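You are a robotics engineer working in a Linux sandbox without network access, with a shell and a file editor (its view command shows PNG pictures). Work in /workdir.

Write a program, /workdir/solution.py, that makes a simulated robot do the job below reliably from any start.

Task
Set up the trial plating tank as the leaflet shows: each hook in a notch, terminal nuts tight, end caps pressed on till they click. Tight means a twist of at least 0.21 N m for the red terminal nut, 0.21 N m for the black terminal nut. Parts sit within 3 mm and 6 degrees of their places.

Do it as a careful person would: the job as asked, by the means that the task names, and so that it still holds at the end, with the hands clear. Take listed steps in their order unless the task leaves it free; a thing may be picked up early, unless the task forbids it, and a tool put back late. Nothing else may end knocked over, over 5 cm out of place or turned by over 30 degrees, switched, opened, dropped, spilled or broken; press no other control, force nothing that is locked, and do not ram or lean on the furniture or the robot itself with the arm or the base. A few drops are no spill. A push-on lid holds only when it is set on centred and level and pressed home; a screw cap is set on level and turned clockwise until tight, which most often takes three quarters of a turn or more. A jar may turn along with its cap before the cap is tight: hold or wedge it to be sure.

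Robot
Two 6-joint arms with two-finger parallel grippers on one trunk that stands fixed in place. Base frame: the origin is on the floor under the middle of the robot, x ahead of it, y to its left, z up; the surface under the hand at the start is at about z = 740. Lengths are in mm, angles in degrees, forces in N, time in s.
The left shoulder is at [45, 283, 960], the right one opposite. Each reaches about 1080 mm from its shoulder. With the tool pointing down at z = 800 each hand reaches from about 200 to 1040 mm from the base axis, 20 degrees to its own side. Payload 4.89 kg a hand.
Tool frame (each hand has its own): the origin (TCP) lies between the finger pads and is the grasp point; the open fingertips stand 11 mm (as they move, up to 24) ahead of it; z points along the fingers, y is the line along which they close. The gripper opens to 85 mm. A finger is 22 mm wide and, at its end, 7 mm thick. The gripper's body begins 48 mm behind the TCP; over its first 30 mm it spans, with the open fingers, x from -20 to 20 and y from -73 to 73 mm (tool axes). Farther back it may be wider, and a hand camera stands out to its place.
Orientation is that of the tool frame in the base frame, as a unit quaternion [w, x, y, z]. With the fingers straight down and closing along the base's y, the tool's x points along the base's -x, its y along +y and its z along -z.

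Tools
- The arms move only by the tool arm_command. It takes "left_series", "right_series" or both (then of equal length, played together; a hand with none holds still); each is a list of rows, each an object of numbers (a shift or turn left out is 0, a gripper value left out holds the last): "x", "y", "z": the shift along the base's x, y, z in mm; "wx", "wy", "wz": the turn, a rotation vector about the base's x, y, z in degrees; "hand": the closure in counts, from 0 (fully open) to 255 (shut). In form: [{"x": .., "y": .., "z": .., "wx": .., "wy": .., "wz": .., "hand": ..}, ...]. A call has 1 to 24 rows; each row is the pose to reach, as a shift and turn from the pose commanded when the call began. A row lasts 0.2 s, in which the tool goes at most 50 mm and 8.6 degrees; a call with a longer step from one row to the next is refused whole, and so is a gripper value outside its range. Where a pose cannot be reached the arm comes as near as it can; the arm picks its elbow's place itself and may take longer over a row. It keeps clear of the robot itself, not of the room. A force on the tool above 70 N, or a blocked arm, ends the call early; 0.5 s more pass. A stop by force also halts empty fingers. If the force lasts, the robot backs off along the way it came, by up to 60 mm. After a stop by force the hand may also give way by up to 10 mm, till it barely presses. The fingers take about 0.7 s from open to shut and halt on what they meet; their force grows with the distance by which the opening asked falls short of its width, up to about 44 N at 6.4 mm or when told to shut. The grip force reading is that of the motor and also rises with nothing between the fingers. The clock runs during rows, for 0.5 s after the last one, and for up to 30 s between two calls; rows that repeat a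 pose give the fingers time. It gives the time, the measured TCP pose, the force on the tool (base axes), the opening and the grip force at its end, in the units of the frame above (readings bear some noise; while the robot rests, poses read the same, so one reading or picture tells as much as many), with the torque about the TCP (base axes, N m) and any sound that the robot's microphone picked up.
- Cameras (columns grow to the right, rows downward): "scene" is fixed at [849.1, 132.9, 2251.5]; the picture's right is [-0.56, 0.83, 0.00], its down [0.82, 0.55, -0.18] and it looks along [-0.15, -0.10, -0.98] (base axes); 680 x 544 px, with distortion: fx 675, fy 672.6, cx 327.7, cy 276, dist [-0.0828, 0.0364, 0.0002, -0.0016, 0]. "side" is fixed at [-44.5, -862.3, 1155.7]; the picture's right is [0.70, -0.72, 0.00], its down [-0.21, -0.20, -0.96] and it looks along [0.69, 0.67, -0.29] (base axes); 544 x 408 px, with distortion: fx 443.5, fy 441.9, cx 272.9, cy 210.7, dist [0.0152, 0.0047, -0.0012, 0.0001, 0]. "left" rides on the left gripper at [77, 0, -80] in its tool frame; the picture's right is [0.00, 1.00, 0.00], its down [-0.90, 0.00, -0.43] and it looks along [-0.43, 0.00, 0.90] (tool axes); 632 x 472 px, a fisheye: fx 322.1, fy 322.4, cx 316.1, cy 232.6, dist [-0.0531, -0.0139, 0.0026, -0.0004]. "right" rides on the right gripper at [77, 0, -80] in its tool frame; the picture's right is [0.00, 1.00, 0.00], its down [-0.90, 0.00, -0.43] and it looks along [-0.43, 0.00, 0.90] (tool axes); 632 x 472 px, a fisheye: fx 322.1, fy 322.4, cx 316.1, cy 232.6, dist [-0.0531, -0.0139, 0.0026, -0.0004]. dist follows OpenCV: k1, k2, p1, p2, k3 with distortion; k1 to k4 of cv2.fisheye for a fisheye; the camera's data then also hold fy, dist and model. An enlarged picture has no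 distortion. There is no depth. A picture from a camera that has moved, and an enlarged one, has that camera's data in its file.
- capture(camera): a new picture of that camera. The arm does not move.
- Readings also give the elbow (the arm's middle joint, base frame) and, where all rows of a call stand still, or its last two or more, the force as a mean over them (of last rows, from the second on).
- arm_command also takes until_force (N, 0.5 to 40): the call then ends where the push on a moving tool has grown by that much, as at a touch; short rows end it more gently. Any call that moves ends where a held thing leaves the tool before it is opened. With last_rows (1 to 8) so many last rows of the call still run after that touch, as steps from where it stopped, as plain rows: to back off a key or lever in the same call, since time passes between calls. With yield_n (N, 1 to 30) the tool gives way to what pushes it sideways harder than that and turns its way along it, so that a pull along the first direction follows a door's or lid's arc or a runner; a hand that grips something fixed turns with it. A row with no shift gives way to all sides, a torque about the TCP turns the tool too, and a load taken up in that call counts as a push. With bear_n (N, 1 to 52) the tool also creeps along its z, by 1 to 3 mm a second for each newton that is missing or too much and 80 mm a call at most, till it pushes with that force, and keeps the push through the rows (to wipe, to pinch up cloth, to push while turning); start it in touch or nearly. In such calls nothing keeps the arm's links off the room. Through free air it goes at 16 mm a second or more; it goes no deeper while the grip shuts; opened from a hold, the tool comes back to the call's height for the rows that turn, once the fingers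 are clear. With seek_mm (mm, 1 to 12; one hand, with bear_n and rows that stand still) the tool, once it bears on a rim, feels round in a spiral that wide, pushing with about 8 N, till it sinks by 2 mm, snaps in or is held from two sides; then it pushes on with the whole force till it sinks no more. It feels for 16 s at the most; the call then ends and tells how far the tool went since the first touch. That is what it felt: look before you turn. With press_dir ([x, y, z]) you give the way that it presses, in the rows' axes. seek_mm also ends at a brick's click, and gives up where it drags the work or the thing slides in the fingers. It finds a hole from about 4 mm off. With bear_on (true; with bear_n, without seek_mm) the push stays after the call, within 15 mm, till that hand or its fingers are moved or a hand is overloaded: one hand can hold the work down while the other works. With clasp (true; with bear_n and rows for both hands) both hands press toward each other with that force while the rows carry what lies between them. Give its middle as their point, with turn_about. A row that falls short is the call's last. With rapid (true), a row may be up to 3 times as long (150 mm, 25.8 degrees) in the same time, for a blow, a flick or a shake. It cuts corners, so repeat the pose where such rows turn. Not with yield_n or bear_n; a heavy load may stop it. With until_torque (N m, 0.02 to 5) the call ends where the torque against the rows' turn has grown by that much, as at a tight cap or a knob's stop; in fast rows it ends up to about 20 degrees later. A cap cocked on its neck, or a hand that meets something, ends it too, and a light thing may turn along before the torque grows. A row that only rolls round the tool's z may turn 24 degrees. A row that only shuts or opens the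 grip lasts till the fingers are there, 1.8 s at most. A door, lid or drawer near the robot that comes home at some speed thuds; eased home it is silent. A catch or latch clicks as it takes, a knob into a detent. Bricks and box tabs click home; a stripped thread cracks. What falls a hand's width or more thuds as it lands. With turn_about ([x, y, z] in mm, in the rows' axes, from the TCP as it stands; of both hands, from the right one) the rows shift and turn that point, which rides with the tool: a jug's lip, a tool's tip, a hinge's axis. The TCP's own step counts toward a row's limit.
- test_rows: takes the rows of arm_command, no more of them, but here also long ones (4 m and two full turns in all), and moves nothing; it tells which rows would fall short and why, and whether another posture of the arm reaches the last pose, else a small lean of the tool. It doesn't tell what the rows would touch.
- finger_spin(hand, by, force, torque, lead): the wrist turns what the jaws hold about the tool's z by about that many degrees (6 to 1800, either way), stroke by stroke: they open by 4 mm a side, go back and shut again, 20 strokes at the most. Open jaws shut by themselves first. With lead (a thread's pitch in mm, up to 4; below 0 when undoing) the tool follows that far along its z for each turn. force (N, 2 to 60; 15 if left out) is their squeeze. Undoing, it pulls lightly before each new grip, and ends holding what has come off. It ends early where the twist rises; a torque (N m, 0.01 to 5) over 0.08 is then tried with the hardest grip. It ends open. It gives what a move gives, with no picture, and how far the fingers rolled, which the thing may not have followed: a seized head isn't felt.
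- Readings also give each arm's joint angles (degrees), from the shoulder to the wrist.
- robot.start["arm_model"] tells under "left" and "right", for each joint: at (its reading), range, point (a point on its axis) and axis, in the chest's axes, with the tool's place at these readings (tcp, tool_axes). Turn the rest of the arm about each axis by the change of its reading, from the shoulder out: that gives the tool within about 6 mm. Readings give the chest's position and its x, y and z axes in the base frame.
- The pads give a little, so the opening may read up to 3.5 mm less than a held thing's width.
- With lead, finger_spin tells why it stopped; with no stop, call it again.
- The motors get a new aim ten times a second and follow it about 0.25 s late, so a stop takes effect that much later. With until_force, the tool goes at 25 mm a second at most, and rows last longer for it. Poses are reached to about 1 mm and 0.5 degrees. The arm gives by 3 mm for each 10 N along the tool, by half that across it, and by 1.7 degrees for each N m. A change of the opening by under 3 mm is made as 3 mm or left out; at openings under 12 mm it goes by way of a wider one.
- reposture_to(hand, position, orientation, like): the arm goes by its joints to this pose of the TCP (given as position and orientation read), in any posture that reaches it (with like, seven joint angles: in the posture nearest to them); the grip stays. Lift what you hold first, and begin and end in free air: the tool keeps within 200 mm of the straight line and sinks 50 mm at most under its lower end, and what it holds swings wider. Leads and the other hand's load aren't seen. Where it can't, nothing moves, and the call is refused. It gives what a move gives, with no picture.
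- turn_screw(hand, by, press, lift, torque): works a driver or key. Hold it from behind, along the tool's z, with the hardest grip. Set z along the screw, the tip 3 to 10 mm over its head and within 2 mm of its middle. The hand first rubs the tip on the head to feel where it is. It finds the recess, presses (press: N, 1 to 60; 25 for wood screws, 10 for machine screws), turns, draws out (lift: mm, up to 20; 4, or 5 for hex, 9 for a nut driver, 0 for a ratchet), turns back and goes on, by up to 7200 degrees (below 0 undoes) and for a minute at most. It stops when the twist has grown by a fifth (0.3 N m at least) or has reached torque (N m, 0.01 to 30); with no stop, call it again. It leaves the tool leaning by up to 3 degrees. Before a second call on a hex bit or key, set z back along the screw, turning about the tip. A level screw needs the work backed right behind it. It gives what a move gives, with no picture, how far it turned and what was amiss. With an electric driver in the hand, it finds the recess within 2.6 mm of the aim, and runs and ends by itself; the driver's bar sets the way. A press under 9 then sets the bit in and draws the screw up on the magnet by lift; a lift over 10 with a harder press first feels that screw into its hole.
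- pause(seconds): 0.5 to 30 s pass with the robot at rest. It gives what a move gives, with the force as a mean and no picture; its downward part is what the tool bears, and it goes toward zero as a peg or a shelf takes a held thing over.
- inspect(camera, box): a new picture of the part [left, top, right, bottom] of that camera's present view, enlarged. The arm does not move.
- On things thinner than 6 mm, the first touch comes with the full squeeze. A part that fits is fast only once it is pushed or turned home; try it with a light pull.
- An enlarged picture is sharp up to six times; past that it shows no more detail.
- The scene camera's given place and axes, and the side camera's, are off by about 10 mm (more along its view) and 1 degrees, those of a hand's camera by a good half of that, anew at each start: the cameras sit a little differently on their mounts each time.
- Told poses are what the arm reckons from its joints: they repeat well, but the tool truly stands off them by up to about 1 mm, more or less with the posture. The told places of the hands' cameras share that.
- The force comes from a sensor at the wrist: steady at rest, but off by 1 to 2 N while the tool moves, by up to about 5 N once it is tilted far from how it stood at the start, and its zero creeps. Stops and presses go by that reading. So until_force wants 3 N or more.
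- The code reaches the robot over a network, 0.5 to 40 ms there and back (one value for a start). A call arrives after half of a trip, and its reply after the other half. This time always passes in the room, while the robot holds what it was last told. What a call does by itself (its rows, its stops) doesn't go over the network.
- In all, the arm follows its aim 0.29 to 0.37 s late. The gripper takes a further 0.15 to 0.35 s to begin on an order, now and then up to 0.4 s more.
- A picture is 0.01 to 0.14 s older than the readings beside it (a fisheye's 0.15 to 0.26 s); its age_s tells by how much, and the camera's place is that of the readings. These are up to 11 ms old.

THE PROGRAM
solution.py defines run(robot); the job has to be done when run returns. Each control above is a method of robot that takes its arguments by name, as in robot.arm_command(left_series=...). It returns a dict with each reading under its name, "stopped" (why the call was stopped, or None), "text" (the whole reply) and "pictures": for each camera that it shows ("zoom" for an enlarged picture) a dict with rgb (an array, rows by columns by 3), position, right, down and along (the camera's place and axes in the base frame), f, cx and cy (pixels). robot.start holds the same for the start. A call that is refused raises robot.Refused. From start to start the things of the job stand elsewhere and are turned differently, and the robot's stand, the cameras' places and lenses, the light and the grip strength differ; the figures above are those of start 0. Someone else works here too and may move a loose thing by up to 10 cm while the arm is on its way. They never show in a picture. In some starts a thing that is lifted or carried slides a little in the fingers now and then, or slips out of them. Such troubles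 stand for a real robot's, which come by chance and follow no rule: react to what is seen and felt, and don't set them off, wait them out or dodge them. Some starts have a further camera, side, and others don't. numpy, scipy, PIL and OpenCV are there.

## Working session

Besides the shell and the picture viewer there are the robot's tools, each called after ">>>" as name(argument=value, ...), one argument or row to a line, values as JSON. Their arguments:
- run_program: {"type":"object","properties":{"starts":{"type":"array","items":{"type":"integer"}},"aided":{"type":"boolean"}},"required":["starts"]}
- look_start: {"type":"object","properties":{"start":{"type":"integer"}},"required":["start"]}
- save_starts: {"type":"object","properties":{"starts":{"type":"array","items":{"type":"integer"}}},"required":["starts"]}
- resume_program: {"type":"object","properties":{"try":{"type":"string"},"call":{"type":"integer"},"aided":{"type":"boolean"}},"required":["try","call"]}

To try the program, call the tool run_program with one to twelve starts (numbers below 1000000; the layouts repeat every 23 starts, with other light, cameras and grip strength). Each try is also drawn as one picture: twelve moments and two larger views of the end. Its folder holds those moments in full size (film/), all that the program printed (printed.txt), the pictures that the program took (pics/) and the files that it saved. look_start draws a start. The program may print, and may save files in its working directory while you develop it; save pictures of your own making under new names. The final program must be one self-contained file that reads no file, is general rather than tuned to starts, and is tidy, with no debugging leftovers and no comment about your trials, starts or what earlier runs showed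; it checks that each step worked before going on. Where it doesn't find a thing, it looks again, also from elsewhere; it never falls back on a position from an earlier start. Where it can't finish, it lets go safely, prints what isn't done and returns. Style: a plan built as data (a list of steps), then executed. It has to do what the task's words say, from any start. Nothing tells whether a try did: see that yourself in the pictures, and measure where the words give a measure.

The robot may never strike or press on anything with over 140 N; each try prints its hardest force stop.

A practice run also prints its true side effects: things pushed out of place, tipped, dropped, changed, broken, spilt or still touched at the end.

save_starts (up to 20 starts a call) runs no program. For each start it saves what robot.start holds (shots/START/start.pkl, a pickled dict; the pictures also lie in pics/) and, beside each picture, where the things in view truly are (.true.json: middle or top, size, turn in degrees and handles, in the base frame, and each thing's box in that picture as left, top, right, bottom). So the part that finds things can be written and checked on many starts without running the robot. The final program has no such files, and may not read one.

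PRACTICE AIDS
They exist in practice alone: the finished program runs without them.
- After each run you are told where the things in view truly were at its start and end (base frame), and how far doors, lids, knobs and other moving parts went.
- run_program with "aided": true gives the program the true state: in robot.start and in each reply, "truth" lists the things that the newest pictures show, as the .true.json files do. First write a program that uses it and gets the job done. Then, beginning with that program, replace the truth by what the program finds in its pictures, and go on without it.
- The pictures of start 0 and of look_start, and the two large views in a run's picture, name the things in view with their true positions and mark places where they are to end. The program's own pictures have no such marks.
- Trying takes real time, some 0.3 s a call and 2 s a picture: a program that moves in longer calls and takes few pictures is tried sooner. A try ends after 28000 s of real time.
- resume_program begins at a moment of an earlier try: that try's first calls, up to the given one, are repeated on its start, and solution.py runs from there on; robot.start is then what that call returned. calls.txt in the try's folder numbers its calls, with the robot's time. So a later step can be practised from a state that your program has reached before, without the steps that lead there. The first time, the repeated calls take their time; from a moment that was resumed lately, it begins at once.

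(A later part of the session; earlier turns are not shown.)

>>> run_program(
  starts=[164,172,146,147,148,150,151,152,153,154,155,157],
)

```text
start 164: the program ran to its end; ended at 2964 s after 1350 calls; force stops 0; side effects: none; picture: runs/036_start164/film.png
truly, at the start (base frame, mm): trial tank middle [583.0, 51.0, 811.0], turned -4.0 degrees; anode bar middle [720.0, 207.0, 761.0], turned -2.0 degrees; nickel anode middle [588.0, -171.0, 745.0], turned -158.0 degrees; nickel anode middle [539.0, -198.0, 745.0], turned -29.0 degrees; cathode bar middle [721.0, 320.0, 747.0], turned -2.0 degrees; brass test panel middle [585.0, -415.0, 744.0], turned -45.0 degrees; brass test panel middle [867.0, -409.0, 754.0], turned 49.0 degrees; brass test panel middle [552.0, -304.0, 744.0], turned 117.0 degrees; anode bar middle [575.0, 267.0, 757.0], turned 177.0 degrees; nickel anode middle [739.0, -466.0, 745.0], turned 11.0 degrees; nickel anode middle [733.0, -399.0, 745.0], turned 98.0 degrees; immersion heater middle [702.0, 398.0, 820.0], turned -87.0 degrees; stem thermometer middle [765.0, 522.0, 796.0], turned 124.0 degrees; air pipe middle [645.0, 394.0, 817.0], turned -87.0 degrees; red terminal nut middle [389.0, -35.0, 751.0], turned 60.0 degrees; end cap middle [495.0, -64.0, 749.0], turned 158.0 degrees
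truly, at the end (base frame, mm): trial tank middle [583.0, 51.0, 811.0], turned -4.0 degrees; anode bar middle [586.0, 76.0, 870.0], turned -5.0 degrees; nickel anode middle [618.0, -26.0, 828.0], turned -7.0 degrees; nickel anode middle [537.0, -21.0, 828.0], turned -4.0 degrees; cathode bar middle [580.0, 26.0, 870.0], turned -4.0 degrees; brass test panel middle [581.0, 27.0, 828.0], turned -3.0 degrees; brass test panel middle [641.0, 22.0, 828.0], turned -5.0 degrees; brass test panel middle [521.0, 31.0, 828.0], turned -5.0 degrees; anode bar middle [578.0, -23.0, 870.0], turned -4.0 degrees; nickel anode middle [626.0, 73.0, 828.0], turned -5.0 degrees; nickel anode middle [545.0, 79.0, 828.0], turned -5.0 degrees; immersion heater middle [519.0, 135.0, 833.0], turned 177.0 degrees; stem thermometer middle [589.0, 130.0, 822.0], turned 57.0 degrees; air pipe middle [659.0, 124.0, 830.0], turned 100.0 degrees; red terminal nut middle [710.0, 67.0, 884.0], turned -76.0 degrees; end cap middle [460.0, 86.0, 882.0], turned -79.0 degrees
The tank is set up.

start 172: the program ran to its end; ended at 4622 s after 2751 calls; force stops 0; side effects: none; picture: runs/036_start172/film.png
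truly, at the start (base frame, mm): trial tank middle [687.0, -103.0, 811.0], turned -2.0 degrees; anode bar middle [679.0, 68.0, 761.0], turned 1.0 degrees; nickel anode middle [701.0, -263.0, 745.0], turned -68.0 degrees; nickel anode middle [525.0, -265.0, 745.0], turned -93.0 degrees; cathode bar middle [677.0, 152.0, 761.0], turned 1.0 degrees; brass test panel middle [752.0, -343.0, 750.0], turned -90.0 degrees; brass test panel middle [654.0, -470.0, 744.0], turned 179.0 degrees; brass test panel middle [875.0, -521.0, 744.0], turned 31.0 degrees; anode bar middle [678.0, 110.0, 761.0], turned 1.0 degrees; nickel anode middle [798.0, -546.0, 750.0], turned -149.0 degrees; nickel anode middle [865.0, -393.0, 745.0], turned 43.0 degrees; immersion heater middle [773.0, 277.0, 820.0], turned -88.0 degrees; stem thermometer middle [664.0, 347.0, 750.0], turned 86.0 degrees; air pipe middle [715.0, 276.0, 817.0], turned -88.0 degrees; red terminal nut middle [476.0, -104.0, 751.0], turned 8.0 degrees; end cap middle [776.0, -271.0, 749.0], turned -5.0 degrees
truly, at the end (base frame, mm): trial tank middle [687.0, -103.0, 811.0], turned -2.0 degrees; anode bar middle [688.0, -77.0, 870.0], turned 178.0 degrees; nickel anode middle [701.0, -263.0, 745.0], turned -68.0 degrees; nickel anode middle [525.0, -265.0, 745.0], turned -93.0 degrees; cathode bar middle [686.0, -128.0, 870.0], turned 178.0 degrees; brass test panel middle [752.0, -343.0, 750.0], turned -90.0 degrees; brass test panel middle [654.0, -470.0, 744.0], turned 179.0 degrees; brass test panel middle [875.0, -521.0, 744.0], turned 31.0 degrees; anode bar middle [684.0, -177.0, 870.0], turned 178.0 degrees; nickel anode middle [798.0, -546.0, 750.0], turned -149.0 degrees; nickel anode middle [865.0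, -393.0, 745.0], turned 43.0 degrees; immersion heater middle [620.0, -21.0, 833.0], turned -1.0 degrees; stem thermometer middle [690.0, -24.0, 822.0], turned 137.0 degrees; air pipe middle [760.0, -27.0, 830.0], turned -19.0 degrees; red terminal nut middle [809.0, -183.0, 884.0], turned -29.0 degrees; end cap middle [760.0, -289.0, 749.0], turned 13.0 degrees
Stopped early: no further red nut was found.
Not done: back red nut, front end cap, middle end cap, back end cap, panel at -60 mm, panel at 0 mm, panel at 60 mm, front anode at -40 mm, front anode at 40 mm, back anode at -40 mm, back anode at 40 mm.

start 146: the program ran to its end; ended at 2658 s after 1129 calls; force stops 0; side effects: none; picture: runs/036_start146/film.png
truly, at the start (base frame, mm): trial tank middle [560.0, -61.0, 811.0], turned -94.0 degrees; anode bar middle [685.0, 128.0, 761.0], turned 0.0 degrees; nickel anode middle [744.0, -199.0, 745.0], turned 68.0 degrees; nickel anode middle [522.0, -436.0, 745.0], turned -98.0 degrees; cathode bar middle [798.0, 262.0, 747.0], turned -7.0 degrees; brass test panel middle [729.0, -568.0, 744.0], turned -14.0 degrees; brass test panel middle [789.0, -77.0, 744.0], turned 63.0 degrees; brass test panel middle [434.0, -307.0, 744.0], turned -123.0 degrees; anode bar middle [644.0, 168.0, 761.0], turned 177.0 degrees; nickel anode middle [618.0, -471.0, 745.0], turned 112.0 degrees; nickel anode middle [851.0, -378.0, 754.0], turned -148.0 degrees; immersion heater middle [705.0, 339.0, 820.0], turned -80.0 degrees; stem thermometer middle [432.0, 390.0, 796.0], turned 52.0 degrees; air pipe middle [648.0, 329.0, 817.0], turned -80.0 degrees; red terminal nut middle [621.0, -292.0, 751.0], turned 67.0 degrees; end cap middle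 [488.0, -238.0, 749.0], turned 97.0 degrees
truly, at the end (base frame, mm): trial tank middle [560.0, -60.0, 811.0], turned -94.0 degrees; anode bar middle [585.0, -62.0, 870.0], turned 86.0 degrees; nickel anode middle [582.0, -103.0, 828.0], turned -94.0 degrees; nickel anode middle [483.0, -97.0, 828.0], turned -94.0 degrees; cathode bar middle [536.0, -59.0, 870.0], turned -94.0 degrees; brass test panel middle [532.0, -119.0, 828.0], turned -96.0 degrees; brass test panel middle [536.0, -58.0, 828.0], turned -94.0 degrees; brass test panel middle [540.0, 1.0, 828.0], turned -93.0 degrees; anode bar middle [486.0, -56.0, 870.0], turned 86.0 degrees; nickel anode middle [489.0, -15.0, 828.0], turned -94.0 degrees; nickel anode middle [588.0, -22.0, 828.0], turned -93.0 degrees; immersion heater middle [643.0, 4.0, 833.0], turned 85.0 degrees; stem thermometer middle [639.0, -66.0, 822.0], turned 105.0 degrees; air pipe middle [634.0, -136.0, 830.0], turned 165.0 degrees; red terminal nut middle [477.0, -180.0, 884.0], turned 26.0 degrees; end cap middle [594.0, 63.0, 882.0], turned -104.0 degrees
The tank is set up.

start 147: the program ran to its end; ended at 2621 s after 1134 calls; force stops 0; side effects: none; picture: runs/036_start147/film.png
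truly, at the start (base frame, mm): trial tank middle [620.0, -13.0, 811.0], turned -88.0 degrees; anode bar middle [631.0, 183.0, 761.0], turned 0.0 degrees; nickel anode middle [456.0, -191.0, 745.0], turned 161.0 degrees; nickel anode middle [786.0, 5.0, 795.0], turned 102.0 degrees; cathode bar middle [696.0, 277.0, 761.0], turned 6.0 degrees; brass test panel middle [673.0, -478.0, 744.0], turned 91.0 degrees; brass test panel middle [432.0, -370.0, 744.0], turned -17.0 degrees; brass test panel middle [449.0, -91.0, 744.0], turned 124.0 degrees; anode bar middle [631.0, 225.0, 761.0], turned 0.0 degrees; nickel anode middle [819.0, -287.0, 745.0], turned 72.0 degrees; nickel anode middle [830.0, -406.0, 745.0], turned 52.0 degrees; immersion heater middle [698.0, 377.0, 820.0], turned -91.0 degrees; stem thermometer middle [781.0, 424.0, 754.0], turned 112.0 degrees; air pipe middle [640.0, 377.0, 817.0], turned -91.0 degrees; red terminal nut middle [375.0, -140.0, 751.0], turned 174.0 degrees; end cap middle [467.0, -4.0, 749.0], turned -135.0 degrees
truly, at the end (base frame, mm): trial tank middle [619.0, -13.0, 811.0], turned -89.0 degrees; anode bar middle [645.0, -12.0, 870.0], turned -88.0 degrees; nickel anode middle [546.0, -56.0, 828.0], turned -89.0 degrees; nickel anode middle [544.0, 26.0, 828.0], turned -88.0 degrees; cathode bar middle [595.0, -13.0, 870.0], turned -88.0 degrees; brass test panel middle [597.0, -74.0, 828.0], turned -88.0 degrees; brass test panel middle [593.0, 47.0, 828.0], turned -89.0 degrees; brass test panel middle [595.0, -14.0, 828.0], turned -88.0 degrees; anode bar middle [545.0, -15.0, 870.0], turned -89.0 degrees; nickel anode middle [645.0, -53.0, 828.0], turned -88.0 degrees; nickel anode middle [643.0, 27.0, 828.0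], turned -87.0 degrees; immersion heater middle [696.0, 59.0, 833.0], turned -90.0 degrees; stem thermometer middle [698.0, -11.0, 822.0], turned -174.0 degrees; air pipe middle [700.0, -81.0, 830.0], turned -84.0 degrees; red terminal nut middle [548.0, -140.0, 884.0], turned 64.0 degrees; end cap middle [642.0, 113.0, 882.0], turned -13.0 degrees
The tank is set up.

start 148: the program ran to its end; ended at 3007 s after 1358 calls; force stops 0; side effects: none; picture: runs/036_start148/film.png
truly, at the start (base frame, mm): trial tank middle [628.0, -142.0, 811.0], turned 9.0 degrees; anode bar middle [764.0, 35.0, 761.0], turned 0.0 degrees; nickel anode middle [822.0, -599.0, 797.0], turned -180.0 degrees; nickel anode middle [854.0, -391.0, 750.0], turned -106.0 degrees; cathode bar middle [837.0, 124.0, 761.0], turned 6.0 degrees; brass test panel middle [791.0, -294.0, 744.0], turned -103.0 degrees; brass test panel middle [727.0, -415.0, 747.0], turned -64.0 degrees; brass test panel middle [919.0, -480.0, 744.0], turned 117.0 degrees; anode bar middle [764.0, 77.0, 761.0], turned 0.0 degrees; nickel anode middle [590.0, -481.0, 745.0], turned 64.0 degrees; nickel anode middle [754.0, -460.0, 750.0], turned 96.0 degrees; immersion heater middle [879.0, 222.0, 820.0], turned -90.0 degrees; stem thermometer middle [913.0, 302.0, 750.0], turned 160.0 degrees; air pipe middle [821.0, 221.0, 817.0], turned -90.0 degrees; red terminal nut middle [888.0, -118.0, 751.0], turned 2.0 degrees; end cap middle [858.0, -222.0, 749.0], turned 76.0 degrees
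truly, at the end (base frame, mm): trial tank middle [628.0, -142.0, 811.0], turned 9.0 degrees; anode bar middle [625.0, -116.0, 870.0], turned 9.0 degrees; nickel anode middle [601.0, -221.0, 828.0], turned 8.0 degrees; nickel anode middle [586.0, -123.0, 828.0], turned 9.0 degrees; cathode bar middle [632.0, -167.0, 870.0], turned 9.0 degrees; brass test panel middle [691.0, -158.0, 828.0], turned 7.0 degrees; brass test panel middle [633.0, -166.0, 828.0], turned 9.0 degrees; brass test panel middle [574.0, -177.0, 828.0], turned 9.0 degrees; anode bar middle [640.0, -215.0, 870.0], turned -171.0 degrees; nickel anode middle [680.0, -209.0, 828.0], turned 9.0 degrees; nickel anode middle [664.0, -111.0, 828.0], turned 9.0 degrees; immersion heater middle [547.0, -75.0, 833.0], turned 10.0 degrees; stem thermometer middle [616.0, -64.0, 822.0], turned -118.0 degrees; air pipe middle [685.0, -53.0, 830.0], turned 112.0 degrees; red terminal nut middle [748.0, -97.0, 884.0], turned -144.0 degrees; end cap middle [501.0, -136.0, 882.0], turned 73.0 degrees
The tank is set up.

start 150: the program ran to its end; ended at 1005 s after 690 calls; force stops 0; side effects: none; picture: runs/036_start150/film.png
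truly, at the start (base frame, mm): trial tank middle [552.0, 12.0, 811.0], turned 169.0 degrees; anode bar middle [740.0, 181.0, 761.0], turned 1.0 degrees; nickel anode middle [794.0, -483.0, 745.0], turned 62.0 degrees; nickel anode middle [787.0, -368.0, 753.0], turned -175.0 degrees; cathode bar middle [715.0, 272.0, 761.0], turned 176.0 degrees; brass test panel middle [692.0, -190.0, 744.0], turned 175.0 degrees; brass test panel middle [832.0, -306.0, 759.0], turned -95.0 degrees; brass test panel middle [559.0, -443.0, 744.0], turned -38.0 degrees; anode bar middle [739.0, 223.0, 761.0], turned 1.0 degrees; nickel anode middle [848.0, -212.0, 750.0], turned -42.0 degrees; nickel anode middle [877.0, -439.0, 745.0], turned 27.0 degrees; immersion heater middle [856.0, 369.0, 820.0], turned -84.0 degrees; stem thermometer middle [899.0, 393.0, 808.0], turned -90.0 degrees; air pipe middle [799.0, 363.0, 817.0], turned -84.0 degrees; red terminal nut middle [855.0, -41.0, 751.0], turned 132.0 degrees; end cap middle [649.0, -265.0, 749.0], turned 145.0 degrees
truly, at the end (base frame, mm): trial tank middle [552.0, 12.0, 811.0], turned 169.0 degrees; anode bar middle [740.0, 181.0, 761.0], turned 1.0 degrees; nickel anode middle [794.0, -483.0, 745.0], turned 62.0 degrees; nickel anode middle [787.0, -368.0, 753.0], turned -175.0 degrees; cathode bar middle [715.0, 272.0, 761.0], turned 176.0 degrees; brass test panel middle [692.0, -190.0, 744.0], turned 175.0 degrees; brass test panel middle [832.0, -306.0, 759.0], turned -95.0 degrees; brass test panel middle [559.0, -443.0, 744.0], turned -38.0 degrees; anode bar middle [739.0, 223.0, 761.0], turned 1.0 degrees; nickel anode middle [848.0, -212.0, 750.0], turned -42.0 degrees; nickel anode middle [877.0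, -439.0, 745.0], turned 27.0 degrees; immersion heater middle [607.0, -78.0, 833.0], turned -12.0 degrees; stem thermometer middle [930.0, 359.0, 750.0], turned -75.0 degrees; air pipe middle [408.0, 285.0, 817.0], turned -70.0 degrees; red terminal nut middle [855.0, -41.0, 751.0], turned 132.0 degrees; end cap middle [649.0, -265.0, 749.0], turned 145.0 degrees
Stopped early: no thermometer can be got at.
Not done: thermometer in its hole, air pipe in its hole, front anode bar, cathode bar, back anode bar, front red nut, black nut, back red nut, front end cap, middle end cap, back end cap, panel at -60 mm, panel at 0 mm, panel at 60 mm, front anode at -40 mm, front anode at 40 mm, back anode at -40 mm, back anode at 40 mm.

start 151: the program ran to its end; ended at 2975 s after 1316 calls; force stops 0; side effects: none; picture: runs/036_start151/film.png
truly, at the start (base frame, mm): trial tank middle [740.0, -165.0, 811.0], turned -93.0 degrees; anode bar middle [774.0, 38.0, 761.0], turned -8.0 degrees; nickel anode middle [875.0, -545.0, 748.0], turned 127.0 degrees; nickel anode middle [569.0, -425.0, 745.0], turned -153.0 degrees; cathode bar middle [785.0, 121.0, 761.0], turned -8.0 degrees; brass test panel middle [663.0, -520.0, 744.0], turned 167.0 degrees; brass test panel middle [507.0, -348.0, 761.0], turned 99.0 degrees; brass test panel middle [862.0, -363.0, 744.0], turned -140.0 degrees; anode bar middle [779.0, 79.0, 761.0], turned -8.0 degrees; nickel anode middle [966.0, -572.0, 745.0], turned 60.0 degrees; nickel anode middle [658.0, -393.0, 745.0], turned -124.0 degrees; immersion heater middle [856.0, 224.0, 820.0], turned -94.0 degrees; stem thermometer middle [709.0, 268.0, 755.0], turned 29.0 degrees; air pipe middle [798.0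, 228.0, 817.0], turned -94.0 degrees; red terminal nut middle [589.0, -209.0, 751.0], turned 49.0 degrees; end cap middle [540.0, -343.0, 749.0], turned 111.0 degrees
truly, at the end (base frame, mm): trial tank middle [740.0, -166.0, 811.0], turned -93.0 degrees; anode bar middle [766.0, -167.0, 870.0], turned -93.0 degrees; nickel anode middle [764.0, -206.0, 828.0], turned -93.0 degrees; nickel anode middle [668.0, -121.0, 828.0], turned -93.0 degrees; cathode bar middle [715.0, -164.0, 870.0], turned -93.0 degrees; brass test panel middle [719.0, -104.0, 828.0], turned -93.0 degrees; brass test panel middle [713.0, -223.0, 828.0], turned -93.0 degrees; brass test panel middle [715.0, -164.0, 828.0], turned -93.0 degrees; anode bar middle [665.0, -162.0, 870.0], turned 87.0 degrees; nickel anode middle [767.0, -128.0, 828.0], turned -93.0 degrees; nickel anode middle [663.0, -202.0, 828.0], turned -93.0 degrees; immersion heater middle [822.0, -100.0, 833.0], turned -92.0 degrees; stem thermometer middle [818.0, -169.0, 822.0], turned 177.0 degrees; air pipe middle [815.0, -239.0, 830.0], turned -42.0 degrees; red terminal nut middle [759.0, -292.0, 884.0], turned -61.0 degrees; end cap middle [672.0, -37.0, 882.0], turned 146.0 degrees
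The tank is set up.

start 152: the program ran to its end; ended at 2521 s after 1088 calls; force stops 0; side effects: none; picture: runs/036_start152/film.png
truly, at the start (base frame, mm): trial tank middle [699.0, -19.0, 811.0], turned -84.0 degrees; anode bar middle [707.0, 179.0, 761.0], turned 1.0 degrees; nickel anode middle [680.0, -271.0, 748.0], turned -37.0 degrees; nickel anode middle [529.0, -174.0, 745.0], turned 103.0 degrees; cathode bar middle [648.0, 428.0, 747.0], turned 178.0 degrees; brass test panel middle [898.0, -275.0, 744.0], turned 81.0 degrees; brass test panel middle [808.0, -455.0, 744.0], turned -21.0 degrees; brass test panel middle [600.0, -450.0, 744.0], turned -114.0 degrees; anode bar middle [706.0, 221.0, 761.0], turned 1.0 degrees; nickel anode middle [524.0, -383.0, 745.0], turned -32.0 degrees; nickel anode middle [893.0, -369.0, 745.0], turned 80.0 degrees; immersion heater middle [745.0, 335.0, 820.0], turned -93.0 degrees; stem thermometer middle [906.0, 434.0, 796.0], turned 56.0 degrees; air pipe middle [687.0, 338.0, 817.0], turned -93.0 degrees; red terminal nut middle [501.0, -109.0, 751.0], turned -50.0 degrees; end cap middle [547.0, -112.0, 749.0], turned 75.0 degrees
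truly, at the end (base frame, mm): trial tank middle [699.0, -19.0, 811.0], turned -84.0 degrees; anode bar middle [725.0, -16.0, 870.0], turned -84.0 degrees; nickel anode middle [729.0, -57.0, 828.0], turned -83.0 degrees; nickel anode middle [621.0, 12.0, 828.0], turned -81.0 degrees; cathode bar middle [675.0, -22.0, 870.0], turned 96.0 degrees; brass test panel middle [682.0, -82.0, 828.0], turned -84.0 degrees; brass test panel middle [675.0, -23.0, 828.0], turned -82.0 degrees; brass test panel middle [668.0, 37.0, 828.0], turned -83.0 degrees; anode bar middle [625.0, -28.0, 870.0], turned -84.0 degrees; nickel anode middle [720.0, 22.0, 828.0], turned -83.0 degrees; nickel anode middle [630.0, -68.0, 828.0], turned -84.0 degrees; immersion heater middle [770.0, 59.0, 833.0], turned 98.0 degrees; stem thermometer middle [778.0, -10.0, 822.0], turned 84.0 degrees; air pipe middle [786.0, -79.0, 830.0], turned -1.0 degrees; red terminal nut middle [640.0, -151.0, 884.0], turned -154.0 degrees; end cap middle [711.0, 108.0, 882.0], turned 72.0 degrees
The tank is set up.

start 153: the program ran to its end; ended at 2667 s after 1119 calls; force stops 0; side effects: none; picture: runs/036_start153/film.png
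truly, at the start (base frame, mm): trial tank middle [691.0, 46.0, 811.0], turned 180.0 degrees; anode bar middle [503.0, 159.0, 747.0], turned 91.0 degrees; nickel anode middle [665.0, -373.0, 750.0], turned 154.0 degrees; nickel anode middle [873.0, -355.0, 745.0], turned 58.0 degrees; cathode bar middle [684.0, 458.0, 747.0], turned -180.0 degrees; brass test panel middle [798.0, -278.0, 747.0], turned 109.0 degrees; brass test panel middle [817.0, -137.0, 744.0], turned 176.0 degrees; brass test panel middle [751.0, -211.0, 750.0], turned -98.0 degrees; anode bar middle [691.0, 255.0, 761.0], turned -3.0 degrees; nickel anode middle [496.0, -259.0, 745.0], turned 21.0 degrees; nickel anode middle [842.0, -211.0, 793.0], turned 134.0 degrees; immersion heater middle [767.0, 381.0, 820.0], turned -94.0 degrees; stem thermometer middle [665.0, 306.0, 750.0], turned -135.0 degrees; air pipe middle [709.0, 385.0, 817.0], turned -94.0 degrees; red terminal nut middle [563.0, -116.0, 751.0], turned -39.0 degrees; end cap middle [625.0, -177.0, 749.0], turned 91.0 degrees
truly, at the end (base frame, mm): trial tank middle [691.0, 46.0, 811.0], turned 180.0 degrees; anode bar middle [692.0, 21.0, 870.0], turned 180.0 degrees; nickel anode middle [651.0, 21.0, 828.0], turned -180.0 degrees; nickel anode middle [732.0, 21.0, 828.0], turned -179.0 degrees; cathode bar middle [691.0, 71.0, 870.0], turned -180.0 degrees; brass test panel middle [692.0, 71.0, 828.0], turned -178.0 degrees; brass test panel middle [751.0, 71.0, 828.0], turned -178.0 degrees; brass test panel middle [631.0, 70.0, 828.0], turned -179.0 degrees; anode bar middle [692.0, 120.0, 870.0], turned 0.0 degrees; nickel anode middle [652.0, 120.0, 828.0], turned -179.0 degrees; nickel anode middle [732.0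, 121.0, 828.0], turned -178.0 degrees; immersion heater middle [761.0, -33.0, 833.0], turned 2.0 degrees; stem thermometer middle [691.0, -33.0, 822.0], turned 163.0 degrees; air pipe middle [621.0, -33.0, 830.0], turned -25.0 degrees; red terminal nut middle [566.0, 21.0, 884.0], turned -87.0 degrees; end cap middle [816.0, 120.0, 882.0], turned -145.0 degrees
The tank is set up.

start 154: the program ran to its end; ended at 3089 s after 1356 calls; force stops 0; side effects: none; picture: runs/036_start154/film.png
truly, at the start (base frame, mm): trial tank middle [692.0, -27.0, 811.0], turned -88.0 degrees; anode bar middle [504.0, 16.0, 747.0], turned 78.0 degrees; nickel anode middle [826.0, -219.0, 745.0], turned 157.0 degrees; nickel anode middle [682.0, -457.0, 745.0], turned -145.0 degrees; cathode bar middle [589.0, 313.0, 747.0], turned 1.0 degrees; brass test panel middle [852.0, -287.0, 744.0], turned 116.0 degrees; brass test panel middle [720.0, -334.0, 806.0], turned -62.0 degrees; brass test panel middle [440.0, -347.0, 744.0], turned -72.0 degrees; anode bar middle [513.0, 195.0, 756.0], turned -180.0 degrees; nickel anode middle [639.0, -318.0, 745.0], turned 2.0 degrees; nickel anode middle [875.0, -424.0, 745.0], turned 88.0 degrees; immersion heater middle [763.0, 404.0, 820.0], turned -76.0 degrees; stem thermometer middle [584.0, 475.0, 796.0], turned -76.0 degrees; air pipe middle [707.0, 389.0, 817.0], turned -76.0 degrees; red terminal nut middle [422.0, -116.0, 751.0], turned -100.0 degrees; end cap middle [459.0, -206.0, 749.0], turned -82.0 degrees
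truly, at the end (base frame, mm): trial tank middle [691.0, -27.0, 811.0], turned -88.0 degrees; anode bar middle [717.0, -27.0, 870.0], turned 92.0 degrees; nickel anode middle [615.0, 11.0, 828.0], turned -88.0 degrees; nickel anode middle [719.0, -67.0, 828.0], turned -88.0 degrees; cathode bar middle [667.0, -28.0, 870.0], turned -88.0 degrees; brass test panel middle [667.0, -29.0, 828.0], turned -89.0 degrees; brass test panel middle [665.0, 32.0, 828.0], turned -89.0 degrees; brass test panel middle [669.0, -87.0, 828.0], turned -88.0 degrees; anode bar middle [616.0, -30.0, 870.0], turned -88.0 degrees; nickel anode middle [716.0, 13.0, 828.0], turned -88.0 degrees; nickel anode middle [617.0, -71.0, 828.0], turned -88.0 degrees; immersion heater middle [768.0, 45.0, 833.0], turned -89.0 degrees; stem thermometer middle [770.0, -25.0, 822.0], turned -148.0 degrees; air pipe middle [772.0, -95.0, 830.0], turned -104.0 degrees; red terminal nut middle [621.0, -154.0, 884.0], turned 156.0 degrees; end cap middle [613.0, 96.0, 882.0], turned 41.0 degrees
The tank is set up.

start 155: the program ran to its end; ended at 2917 s after 1267 calls; force stops 0; side effects: none; picture: runs/036_start155/film.png
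truly, at the start (base frame, mm): trial tank middle [625.0, 30.0, 811.0], turned -90.0 degrees; anode bar middle [601.0, 222.0, 761.0], turned -1.0 degrees; nickel anode middle [420.0, -239.0, 745.0], turned -90.0 degrees; nickel anode middle [494.0, -59.0, 795.0], turned 114.0 degrees; cathode bar middle [603.0, 305.0, 761.0], turned -2.0 degrees; brass test panel middle [791.0, -181.0, 796.0], turned 98.0 degrees; brass test panel middle [752.0, 39.0, 794.0], turned -89.0 degrees; brass test panel middle [575.0, -221.0, 750.0], turned 97.0 degrees; anode bar middle [602.0, 264.0, 761.0], turned -1.0 degrees; nickel anode middle [770.0, -102.0, 745.0], turned 25.0 degrees; nickel anode middle [633.0, -348.0, 753.0], turned -40.0 degrees; immersion heater middle [679.0, 430.0, 820.0], turned -101.0 degrees; stem thermometer middle [692.0, 357.0, 750.0], turned 44.0 degrees; air pipe middle [622.0, 441.0, 817.0], turned -101.0 degrees; red terminal nut middle [382.0, -96.0, 751.0], turned -177.0 degrees; end cap middle [410.0, 76.0, 749.0], turned -35.0 degrees
truly, at the end (base frame, mm): trial tank middle [624.0, 30.0, 811.0], turned -90.0 degrees; anode bar middle [649.0, 30.0, 870.0], turned -90.0 degrees; nickel anode middle [549.0, 70.0, 828.0], turned -90.0 degrees; nickel anode middle [549.0, -11.0, 828.0], turned -90.0 degrees; cathode bar middle [599.0, 30.0, 870.0], turned -90.0 degrees; brass test panel middle [599.0, 90.0, 828.0], turned -89.0 degrees; brass test panel middle [598.0, -31.0, 828.0], turned -90.0 degrees; brass test panel middle [598.0, 29.0, 828.0], turned -90.0 degrees; anode bar middle [549.0, 30.0, 870.0], turned -90.0 degrees; nickel anode middle [649.0, -10.0, 828.0], turned -89.0 degrees; nickel anode middle [649.0, 70.0, 828.0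], turned -90.0 degrees; immersion heater middle [703.0, 100.0, 833.0], turned -90.0 degrees; stem thermometer middle [703.0, 30.0, 822.0], turned -15.0 degrees; air pipe middle [703.0, -40.0, 830.0], turned -87.0 degrees; red terminal nut middle [550.0, -95.0, 884.0], turned 79.0 degrees; end cap middle [600.0, -95.0, 882.0], turned 58.0 degrees
The tank is set up.

start 157: the program ran to its end; ended at 2947 s after 1366 calls; force stops 0; side effects: none; picture: runs/036_start157/film.png
truly, at the start (base frame, mm): trial tank middle [639.0, -92.0, 811.0], turned 170.0 degrees; anode bar middle [787.0, 70.0, 761.0], turned 0.0 degrees; nickel anode middle [851.0, -171.0, 745.0], turned -154.0 degrees; nickel anode middle [880.0, -615.0, 745.0], turned 30.0 degrees; cathode bar middle [775.0, 171.0, 761.0], turned -1.0 degrees; brass test panel middle [511.0, -342.0, 744.0], turned -63.0 degrees; brass test panel middle [666.0, -530.0, 744.0], turned 2.0 degrees; brass test panel middle [559.0, -449.0, 744.0], turned 130.0 degrees; anode bar middle [774.0, 129.0, 761.0], turned -1.0 degrees; nickel anode middle [692.0, -232.0, 745.0], turned 79.0 degrees; nickel anode middle [821.0, -586.0, 763.0], turned -85.0 degrees; immersion heater middle [804.0, 256.0, 820.0], turned -114.0 degrees; stem thermometer middle [573.0, 248.0, 750.0], turned -12.0 degrees; air pipe middle [751.0, 279.0, 817.0], turned -114.0 degrees; red terminal nut middle [679.0, -376.0, 751.0], turned -163.0 degrees; end cap middle [694.0, -327.0, 749.0], turned 140.0 degrees
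truly, at the end (base frame, mm): trial tank middle [639.0, -92.0, 811.0], turned 169.0 degrees; anode bar middle [635.0, -117.0, 870.0], turned -11.0 degrees; nickel anode middle [613.0, -10.0, 828.0], turned 169.0 degrees; nickel anode middle [674.0, -124.0, 828.0], turned 169.0 degrees; cathode bar middle [644.0, -67.0, 870.0], turned 169.0 degrees; brass test panel middle [703.0, -78.0, 828.0], turned 170.0 degrees; brass test panel middle [585.0, -55.0, 828.0], turned 168.0 degrees; brass test panel middle [645.0, -67.0, 828.0], turned 169.0 degrees; anode bar middle [653.0, -18.0, 870.0], turned -10.0 degrees; nickel anode middle [692.0, -25.0, 828.0], turned 170.0 degrees; nickel anode middle [595.0, -109.0, 828.0], turned 169.0 degrees; immersion heater middle [693.0, -182.0, 833.0], turned -13.0 degrees; stem thermometer middle [625.0, -170.0, 822.0], turned -75.0 degrees; air pipe middle [555.0, -156.0, 830.0], turned 129.0 degrees; red terminal nut middle [530.0, 5.0, 884.0], turned -174.0 degrees; end cap middle [776.0, -42.0, 882.0], turned -127.0 degrees
The tank is set up.
```

View /workdir/runs/036_start150/film.png

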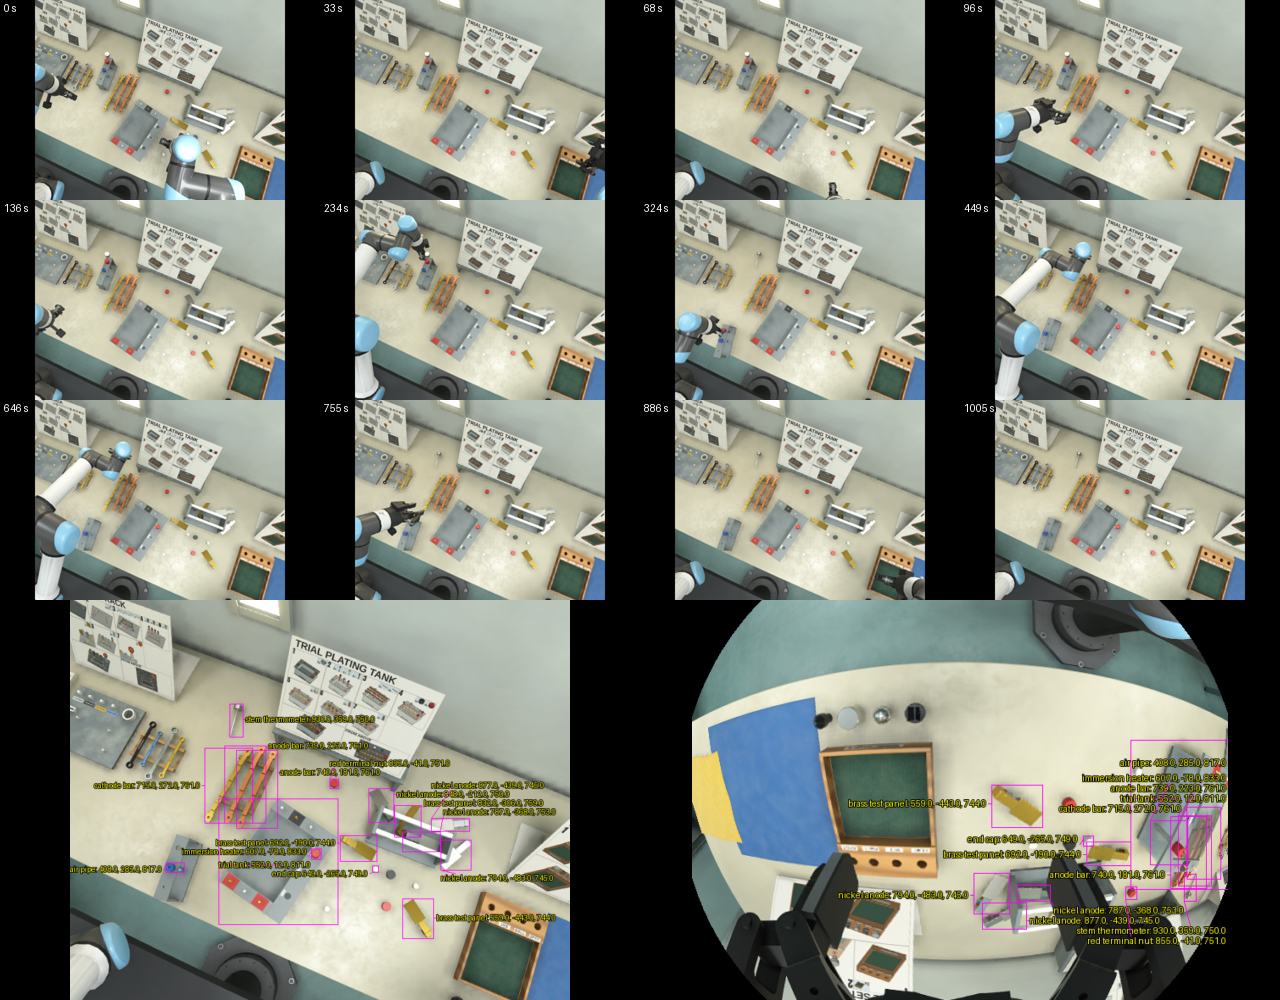

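```bash
cd /workdir; ls runs/036_start150 runs/036_start150/pics | head -30; wc -l runs/036_start150/calls.txt; sed -n '1,5p;200,215p' runs/036_start150/calls.txt | cut -c1-200; grep -n -i -E "left the tool|thud|heard" runs/036_start150/calls.txt runs/036_start172/calls.txt | cut -c1-250 | head -20; cat w/x1.py; cat w/x2.py
```

```text
runs/036_start150:
calls.txt
film
film.png
pics
printed.txt
solution.py

runs/036_start150/pics:
000_left.json
000_left.png
000_right.json
000_right.png
000_scene.json
000_scene.png
000_side.json
000_side.png
004_zoom.json
004_zoom.png
008_zoom.json
008_zoom.png
011_zoom.json
011_zoom.png
015_zoom.json
015_zoom.png
018_zoom.json
018_zoom.png
022_zoom.json
022_zoom.png
025_zoom.json
690 runs/036_start150/calls.txt
1 2.1 s arm_command
2 3.1 s arm_command
3 4.1 s pause
4 4.1 s inspect
5 5.6 s arm_command
200 292.7 s pause
201 292.7 s inspect
202 294.9 s arm_command
203 295.9 s pause
204 295.9 s inspect
205 298.0 s arm_command
206 299.0 s pause
207 299.0 s inspect
208 304.0 s arm_command
209 307.2 s arm_command
210 308.2 s pause
211 308.2 s inspect
212 309.7 s arm_command
213 310.7 s pause
214 310.7 s inspect
215 312.6 s arm_command

_survey=Scout.survey
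def _cached(self):
    import os
    rig=self.rig; f='/workdir/cache2/%s.pkl'%_key(rig.robot.start); _RIG[:]=[rig]
    if os.path.exists(f):
        S=_pickle.load(open(f,'rb'))
        for a,c,k in zip(rig.arms,S['cal'],S['cast']): a.mount,a.zeros=c; a.cast[:]=k
        rig.world.things=[Thing(k,SHAPES[k],T,sc) for k,T,sc,_ in S['things']]; rig.world.top=S['top']; rig.world.clutter=cKDTree(S['clutter']); rig.world.bystanders=cKDTree(S['by'])
    else:
        _survey(self); dump(rig,f[:-4])
    dump(rig,'survey'); trace('missing',str(self.missing()),[a.cast for a in rig.arms])
Scout.survey=_cached
_run=run
def run(robot):
    try: _run(robot)
    except Exception: trace(_tb.format_exc()); print(_tb.format_exc()[-400:])
    dump(_RIG[0]); print(int(_time.time()-_T0),int(_time.process_time()),_CALLS[0],len(_LOG['views'])); trace('END')

def run(robot):
    import glob
    cfg=_json.load(open('/workdir/w/resume.json')); import os
    s=int(os.getcwd().split('start')[-1].split('_')[0]); c=cfg[str(s)]
    d='/workdir/runs/'+c['run']; now=robot.start
    class R:
        Refused=robot.Refused; start=_pickle.load(open(f'/workdir/shots/{s%23}/start.pkl','rb'))
        def __getattr__(self,n): return getattr(robot,n)
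    rig=Rig(R()); _RIG[:]=[rig]; f=open(d+'/snaps.pkl','rb'); S=None
    while True:
        try: x=_pickle.load(f)
        except EOFError: break
        if x['call']>c['call']: break
        if 'things' in x: S=x
        last=x
    base=_pickle.load(open(d+'/survey.pkl','rb')); rig.world.top=base['top']; rig.world.clutter=cKDTree(base['clutter'])
    def mk(t): return Thing(t['kind'],SHAPES[t['kind']],t['pose'],t['score'],None if t['seat'] is None else PLAN[t['seat']],False,t['failed'],t['rests'],t['home'])
    rig.world.things=[mk(t) for t in S['things']]; rig.readings=last['readings']; _CALLS[0]=c['call']
    for a,cal,h in zip(rig.arms,base['cal'],last['arms']):
        a.mount,a.zeros=cal; a.held=None if h[0] is None else mk(h[0]); a.grip,a.width,a.firm=h[1:]
    rig.rested=False; rig.rest(); dump(rig,'survey')
    scout=Scout(rig); worker=Worker(rig,scout); worker.cramped=[]
    try:
        if 'drop' in c:
            a=worker.carrier; L=a.load; goal=apply(rig.world.tank.pose,c['drop'])
            a.travel(moved(a.pose,goal-L.middle)); a.spread(a.width+25); rig.call('pause',seconds=1); a.spread(0)
        for step in PLAN[2:c.get('to',99)]: worker.do(step)
    except (Setback,Impasse) as t: print('Stopped',t)
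    except Exception: trace(_tb.format_exc()); print(_tb.format_exc()[-400:])
    worker.wind_up(); print([s.label for s in PLAN[2:c.get('to',99)] if not worker.done(s)])
    dump(rig); print(int(_time.time()-_T0),int(_time.process_time()),_CALLS[0]); trace('END')
```

```bash
cd /workdir; python3 w/mk.py w/trace.py w/x1.py; python3 w/sh.py 2>/dev/null; cat src/75_room.py
```

```text
3298 lines
# ---------------------------------------------------------------------------------------------
# Making room for a part that lies too cramped for a plain grip
# ---------------------------------------------------------------------------------------------

HANDLES = {  # where the fingertips go to pinch a fixture from above, the line of closing, the width
    "rack": [*(((x, y, 103), EY, 14) for x in (0, -45, 45) for y in (-33, 33)),
             *(((x, 0, 100), EX, 10) for x in (-113, 113))],
    "tank": [((0, -101.4, 106), EY, 5.8), ((0, 81.1, 113), EY, 47.1), *(((x, 0.7, 113), EX, 38) for x in (-126, 126))],
}
FAIR, COSTLY, SLIDE_COST = 10.0, 16.0, 3.0


def sliding(rig, fixture, goal):
    """The best way to slide a fixture to a pose. It had better not sweep anything along."""
    world, way, best = rig.world, goal[:3, 3] - fixture.pose[:3, 3], NO_MOVE
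    riders, poses = world.riders(fixture), between(fixture.pose, goal, 10)
    skin, skip = apply(poses, fixture.shape.surface(4)), [fixture, *riders]
    if world.distance(skin, [*skip, *world.loose], 5).min() < 2:
        return NO_MOVE
    swept = sum(fixture.shape.distance(apply(inverse(poses), part.skin)).min()
                < min(fixture.distance(part.skin).min(), 1) - 1.5 for part in world.loose if part not in riders)
    risk = (world.snags(skin, 3) + world.intrusion(skin, 3)).max()
    cost = SLIDE_COST + norm(way) / 100 + 3 * swept + 2 * risk + (fixture.kind == "tank")
    for (tip, axis, width), flip, arm in itertools.product(HANDLES[fixture.kind], SIDES, rig.arms):
        hold = pose(frame(-EZ, cross(flip * axis, -EZ)), tip + EZ * finger_reach(width))
        effort = (strain(arm, fixture.pose[None] @ hold, width + 10, None, [fixture])[0]
                  + strain(arm, poses @ hold, width + 10, None, [*skip, *world.loose]).max()
                  + 5 * (1 - abs(unit(way) @ fixture.pose[:3, :3] @ axis)) + norm(cross(hold[:3, 3], axis)[2:]) / 100)
        best = cheapest([best, Move(cost + effort, "slide", fixture, arm, goal, hold, width, 10)])
    return best


def returning(rig, fixture):
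    """The best way to slide a fixture back to its place, or as near to it as can be."""
    moves = (sliding(rig, fixture, goal) for goal in (fixture.home, *moved(fixture.home, 20 * compass(45))))
    return next((move for move in moves if move.action), NO_MOVE)


def taking_out(rig, part):
    """The best way to pick a part up just to put it down in the open."""
    move = Planner(rig, part).picking()
    return move if move.cost < FAIR else cheapest([move, Planner(rig, part, skewed=True).picking()])


def hemmed_in(rig, part):
    """Is a part so near the tank that it cannot be got at, whatever else is taken away?"""
    with rig.world.supposing([other for other in rig.world.loose if other is not part]):
        return rig.world.tank.distance(part.skin).min() < 70 and taking_out(rig, part).cost >= FAIR


def sliding_clear(rig, part, neighbours):
    """The best way to slide the rack or the tank so that a part can be got at, its neighbours aside."""
    world, best = rig.world, NO_MOVE
    goals = [(fixture, fixture.pose @ shift(*distance * way)) for fixture in world.all(*HANDLES)
             if fixture.distance(part.middle)[0] < 300 for way in compass(90) for distance in (60, 110, 160)]
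    edge = max(300, world.front + 20)
    slides = [sliding(rig, fixture, goal) for fixture, goal in goals
              if apply(goal, fixture.shape.skin)[:, 0].min() > min(edge, fixture.skin[:, 0].min() - 1)]
    for skewed in (False, True):
        for slide in sorted(slides, key=lambda move: move.cost):
            if slide.cost + REST_COST + 2 * skewed < best.cost:
                with world.supposing(neighbours):
                    world.carry(slide.part, slide.pose)
                    after = Planner(rig, part, skewed=skewed).picking().cost
                best = cheapest([best, replace(slide, cost=slide.cost + after)])
    return best


def making_room(rig, part, waiting=()):
    """The best next move to get a cramped part into the open: take it with a skewed grip, take a
    neighbour away, or slide a fixture. The waiting parts are those that this one is in the way of."""
    world, best = rig.world, taking_out(rig, part)
    if best.cost < FAIR:
        return best
    gaps = {other: other.distance(part.skin).min() for other in world.loose if other not in (part, *waiting)}
    neighbours = sorted((other for other in gaps if gaps[other] < 90), key=gaps.get)
    if neighbours:
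        with world.supposing(neighbours):
            alone = taking_out(rig, part).cost
        if alone < best.cost - 1:
            for other in neighbours:
                move = making_room(rig, other, (*waiting, part))
                if move.action:
                    return move
    slide = sliding_clear(rig, part, neighbours)
    return slide if slide.cost < best.cost + 1 else best


def uncovering(rig, move, waiting=()):
    """The move, unless its part has another lying on it: then the one that takes that away."""
    for other in rig.world.burdens(move.part) if move.action == "pick" else ():
        first = NO_MOVE if other in waiting else taking_out(rig, other)
        if first.cost < COSTLY:
            return uncovering(rig, first, (*waiting, move.part))
    return move


def swings(move):
    """Does the move lift a bar so far from its middle, for its bite, that it would swing in the fingers?"""
    if move.action != "pick" or move.part.kind not in BARS:
        return False
    along, _, height = apply(move.hold, EZ * finger_reach(move.width))
    return abs(along) + 2 * max(height, 0) > 33


def centring(rig, move):
    """The move, unless its bar would swing: then one that just draws the bar to where its middle can be got at."""
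    world, bar, draws = rig.world, move.part, []
    if not swings(move) or bar.pose[2, 2] < 0.9 or bar.middle[2] > world.top + 30 or len(bar.failed) > 2:
        return move
    tool, allowed = bar.pose @ move.hold, world.distance(bar.skin, [bar], 2).min(initial=0) - 1
    for aside, way in itertools.product((45, 25, 11), compass(90, heading(bar.pose))):
        legs = [2 * EZ, aside * way, -2 * EZ]
        shifts = along_legs(legs)
        if (np.isfinite(strain(move.arm, moved(tool, shifts), move.width + move.gape, None, [bar])).all()
                and world.distance(bar.skin + shifts[:, None], [bar], 2).min() > allowed):
            with world.supposing():
                bar.pose = moved(bar.pose, aside * way)
                after = Planner(rig, bar).picking()
            if not swings(after):
                draws.append(replace(move, cost=after.cost, action="draw", way_out=np.cumsum(legs, 0)))
    return cheapest(draws) if cheapest(draws).cost < COSTLY else move


def fishing(rig, part, step):
    """The best next move to get a part out of the tank or off it. What bars the way is taken off, the last first."""
    move = Planner(rig, part, step if part.kind == step.kind else None).picking()
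    move = move if move.action else taking_out(rig, part)
    covers = [thing for one in PLAN[::-1] for thing in rig.world.all(*BARS, *SMALL, *HANGERS) if thing.seat is one]
    if move.action or not covers:
        return move
    with rig.world.supposing(covers):
        worthwhile = taking_out(rig, part).action
    return Planner(rig, covers[0]).picking() if worthwhile else NO_MOVE
```

>>> run_program(
  starts=[150,172],
)

```text
start 150: the program ran to its end; ended at 2645 s after 1162 calls; force stops 0; side effects: none; picture: runs/037_start150/film.png
truly, at the start (base frame, mm): trial tank middle [552.0, 12.0, 811.0], turned 169.0 degrees; anode bar middle [740.0, 181.0, 761.0], turned 1.0 degrees; nickel anode middle [794.0, -483.0, 745.0], turned 62.0 degrees; nickel anode middle [787.0, -368.0, 753.0], turned -175.0 degrees; cathode bar middle [715.0, 272.0, 761.0], turned 176.0 degrees; brass test panel middle [692.0, -190.0, 744.0], turned 175.0 degrees; brass test panel middle [832.0, -306.0, 759.0], turned -95.0 degrees; brass test panel middle [559.0, -443.0, 744.0], turned -38.0 degrees; anode bar middle [739.0, 223.0, 761.0], turned 1.0 degrees; nickel anode middle [848.0, -212.0, 750.0], turned -42.0 degrees; nickel anode middle [877.0, -439.0, 745.0], turned 27.0 degrees; immersion heater middle [856.0, 369.0, 820.0], turned -84.0 degrees; stem thermometer middle [899.0, 393.0, 808.0], turned -90.0 degrees; air pipe middle [799.0, 363.0, 817.0], turned -84.0 degrees; red terminal nut middle [855.0, -41.0, 751.0], turned 132.0 degrees; end cap middle [649.0, -265.0, 749.0], turned 145.0 degrees
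truly, at the end (base frame, mm): trial tank middle [552.0, 12.0, 811.0], turned 169.0 degrees; anode bar middle [567.0, 86.0, 870.0], turned -11.0 degrees; nickel anode middle [528.0, 93.0, 828.0], turned 170.0 degrees; nickel anode middle [508.0, -5.0, 828.0], turned 169.0 degrees; cathode bar middle [557.0, 36.0, 870.0], turned 169.0 degrees; brass test panel middle [557.0, 36.0, 828.0], turned 169.0 degrees; brass test panel middle [498.0, 47.0, 828.0], turned 170.0 degrees; brass test panel middle [616.0, 25.0, 828.0], turned 170.0 degrees; anode bar middle [548.0, -13.0, 870.0], turned -11.0 degrees; nickel anode middle [587.0, -20.0, 828.0], turned 169.0 degrees; nickel anode middle [606.0, 78.0, 828.0], turned 169.0 degrees; immersion heater middle [606.0, -79.0, 833.0], turned -11.0 degrees; stem thermometer middle [537.0, -66.0, 822.0], turned -119.0 degrees; air pipe middle [469.0, -53.0, 830.0], turned -162.0 degrees; red terminal nut middle [425.0, 10.0, 884.0], turned 122.0 degrees; end cap middle [689.0, 62.0, 882.0], turned -101.0 degrees
The tank is set up.
1560 202 1162 253

start 172: the program ran to its end; ended at 2967 s after 1307 calls; force stops 0; side effects: none; picture: runs/037_start172/film.png
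truly, at the start (base frame, mm): trial tank middle [687.0, -103.0, 811.0], turned -2.0 degrees; anode bar middle [679.0, 68.0, 761.0], turned 1.0 degrees; nickel anode middle [701.0, -263.0, 745.0], turned -68.0 degrees; nickel anode middle [525.0, -265.0, 745.0], turned -93.0 degrees; cathode bar middle [677.0, 152.0, 761.0], turned 1.0 degrees; brass test panel middle [752.0, -343.0, 750.0], turned -90.0 degrees; brass test panel middle [654.0, -470.0, 744.0], turned 179.0 degrees; brass test panel middle [875.0, -521.0, 744.0], turned 31.0 degrees; anode bar middle [678.0, 110.0, 761.0], turned 1.0 degrees; nickel anode middle [798.0, -546.0, 750.0], turned -149.0 degrees; nickel anode middle [865.0, -393.0, 745.0], turned 43.0 degrees; immersion heater middle [773.0, 277.0, 820.0], turned -88.0 degrees; stem thermometer middle [664.0, 347.0, 750.0], turned 86.0 degrees; air pipe middle [715.0, 276.0, 817.0], turned -88.0 degrees; red terminal nut middle [476.0, -104.0, 751.0], turned 8.0 degrees; end cap middle [776.0, -271.0, 749.0], turned -5.0 degrees
truly, at the end (base frame, mm): trial tank middle [687.0, -103.0, 811.0], turned -2.0 degrees; anode bar middle [688.0, -77.0, 870.0], turned 177.0 degrees; nickel anode middle [644.0, -176.0, 828.0], turned -3.0 degrees; nickel anode middle [724.0, -181.0, 828.0], turned -3.0 degrees; cathode bar middle [685.0, -128.0, 870.0], turned 178.0 degrees; brass test panel middle [686.0, -128.0, 828.0], turned -2.0 degrees; brass test panel middle [746.0, -130.0, 828.0], turned -3.0 degrees; brass test panel middle [625.0, -125.0, 828.0], turned -2.0 degrees; anode bar middle [684.0, -178.0, 870.0], turned 177.0 degrees; nickel anode middle [648.0, -76.0, 828.0], turned -2.0 degrees; nickel anode middle [729.0, -79.0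, 828.0], turned -3.0 degrees; immersion heater middle [620.0, -21.0, 833.0], turned -1.0 degrees; stem thermometer middle [690.0, -25.0, 822.0], turned 155.0 degrees; air pipe middle [760.0, -27.0, 830.0], turned 63.0 degrees; red terminal nut middle [813.0, -83.0, 884.0], turned 158.0 degrees; end cap middle [811.0, -133.0, 882.0], turned -52.0 degrees
The tank is set up.
1712 199 1307 295
```

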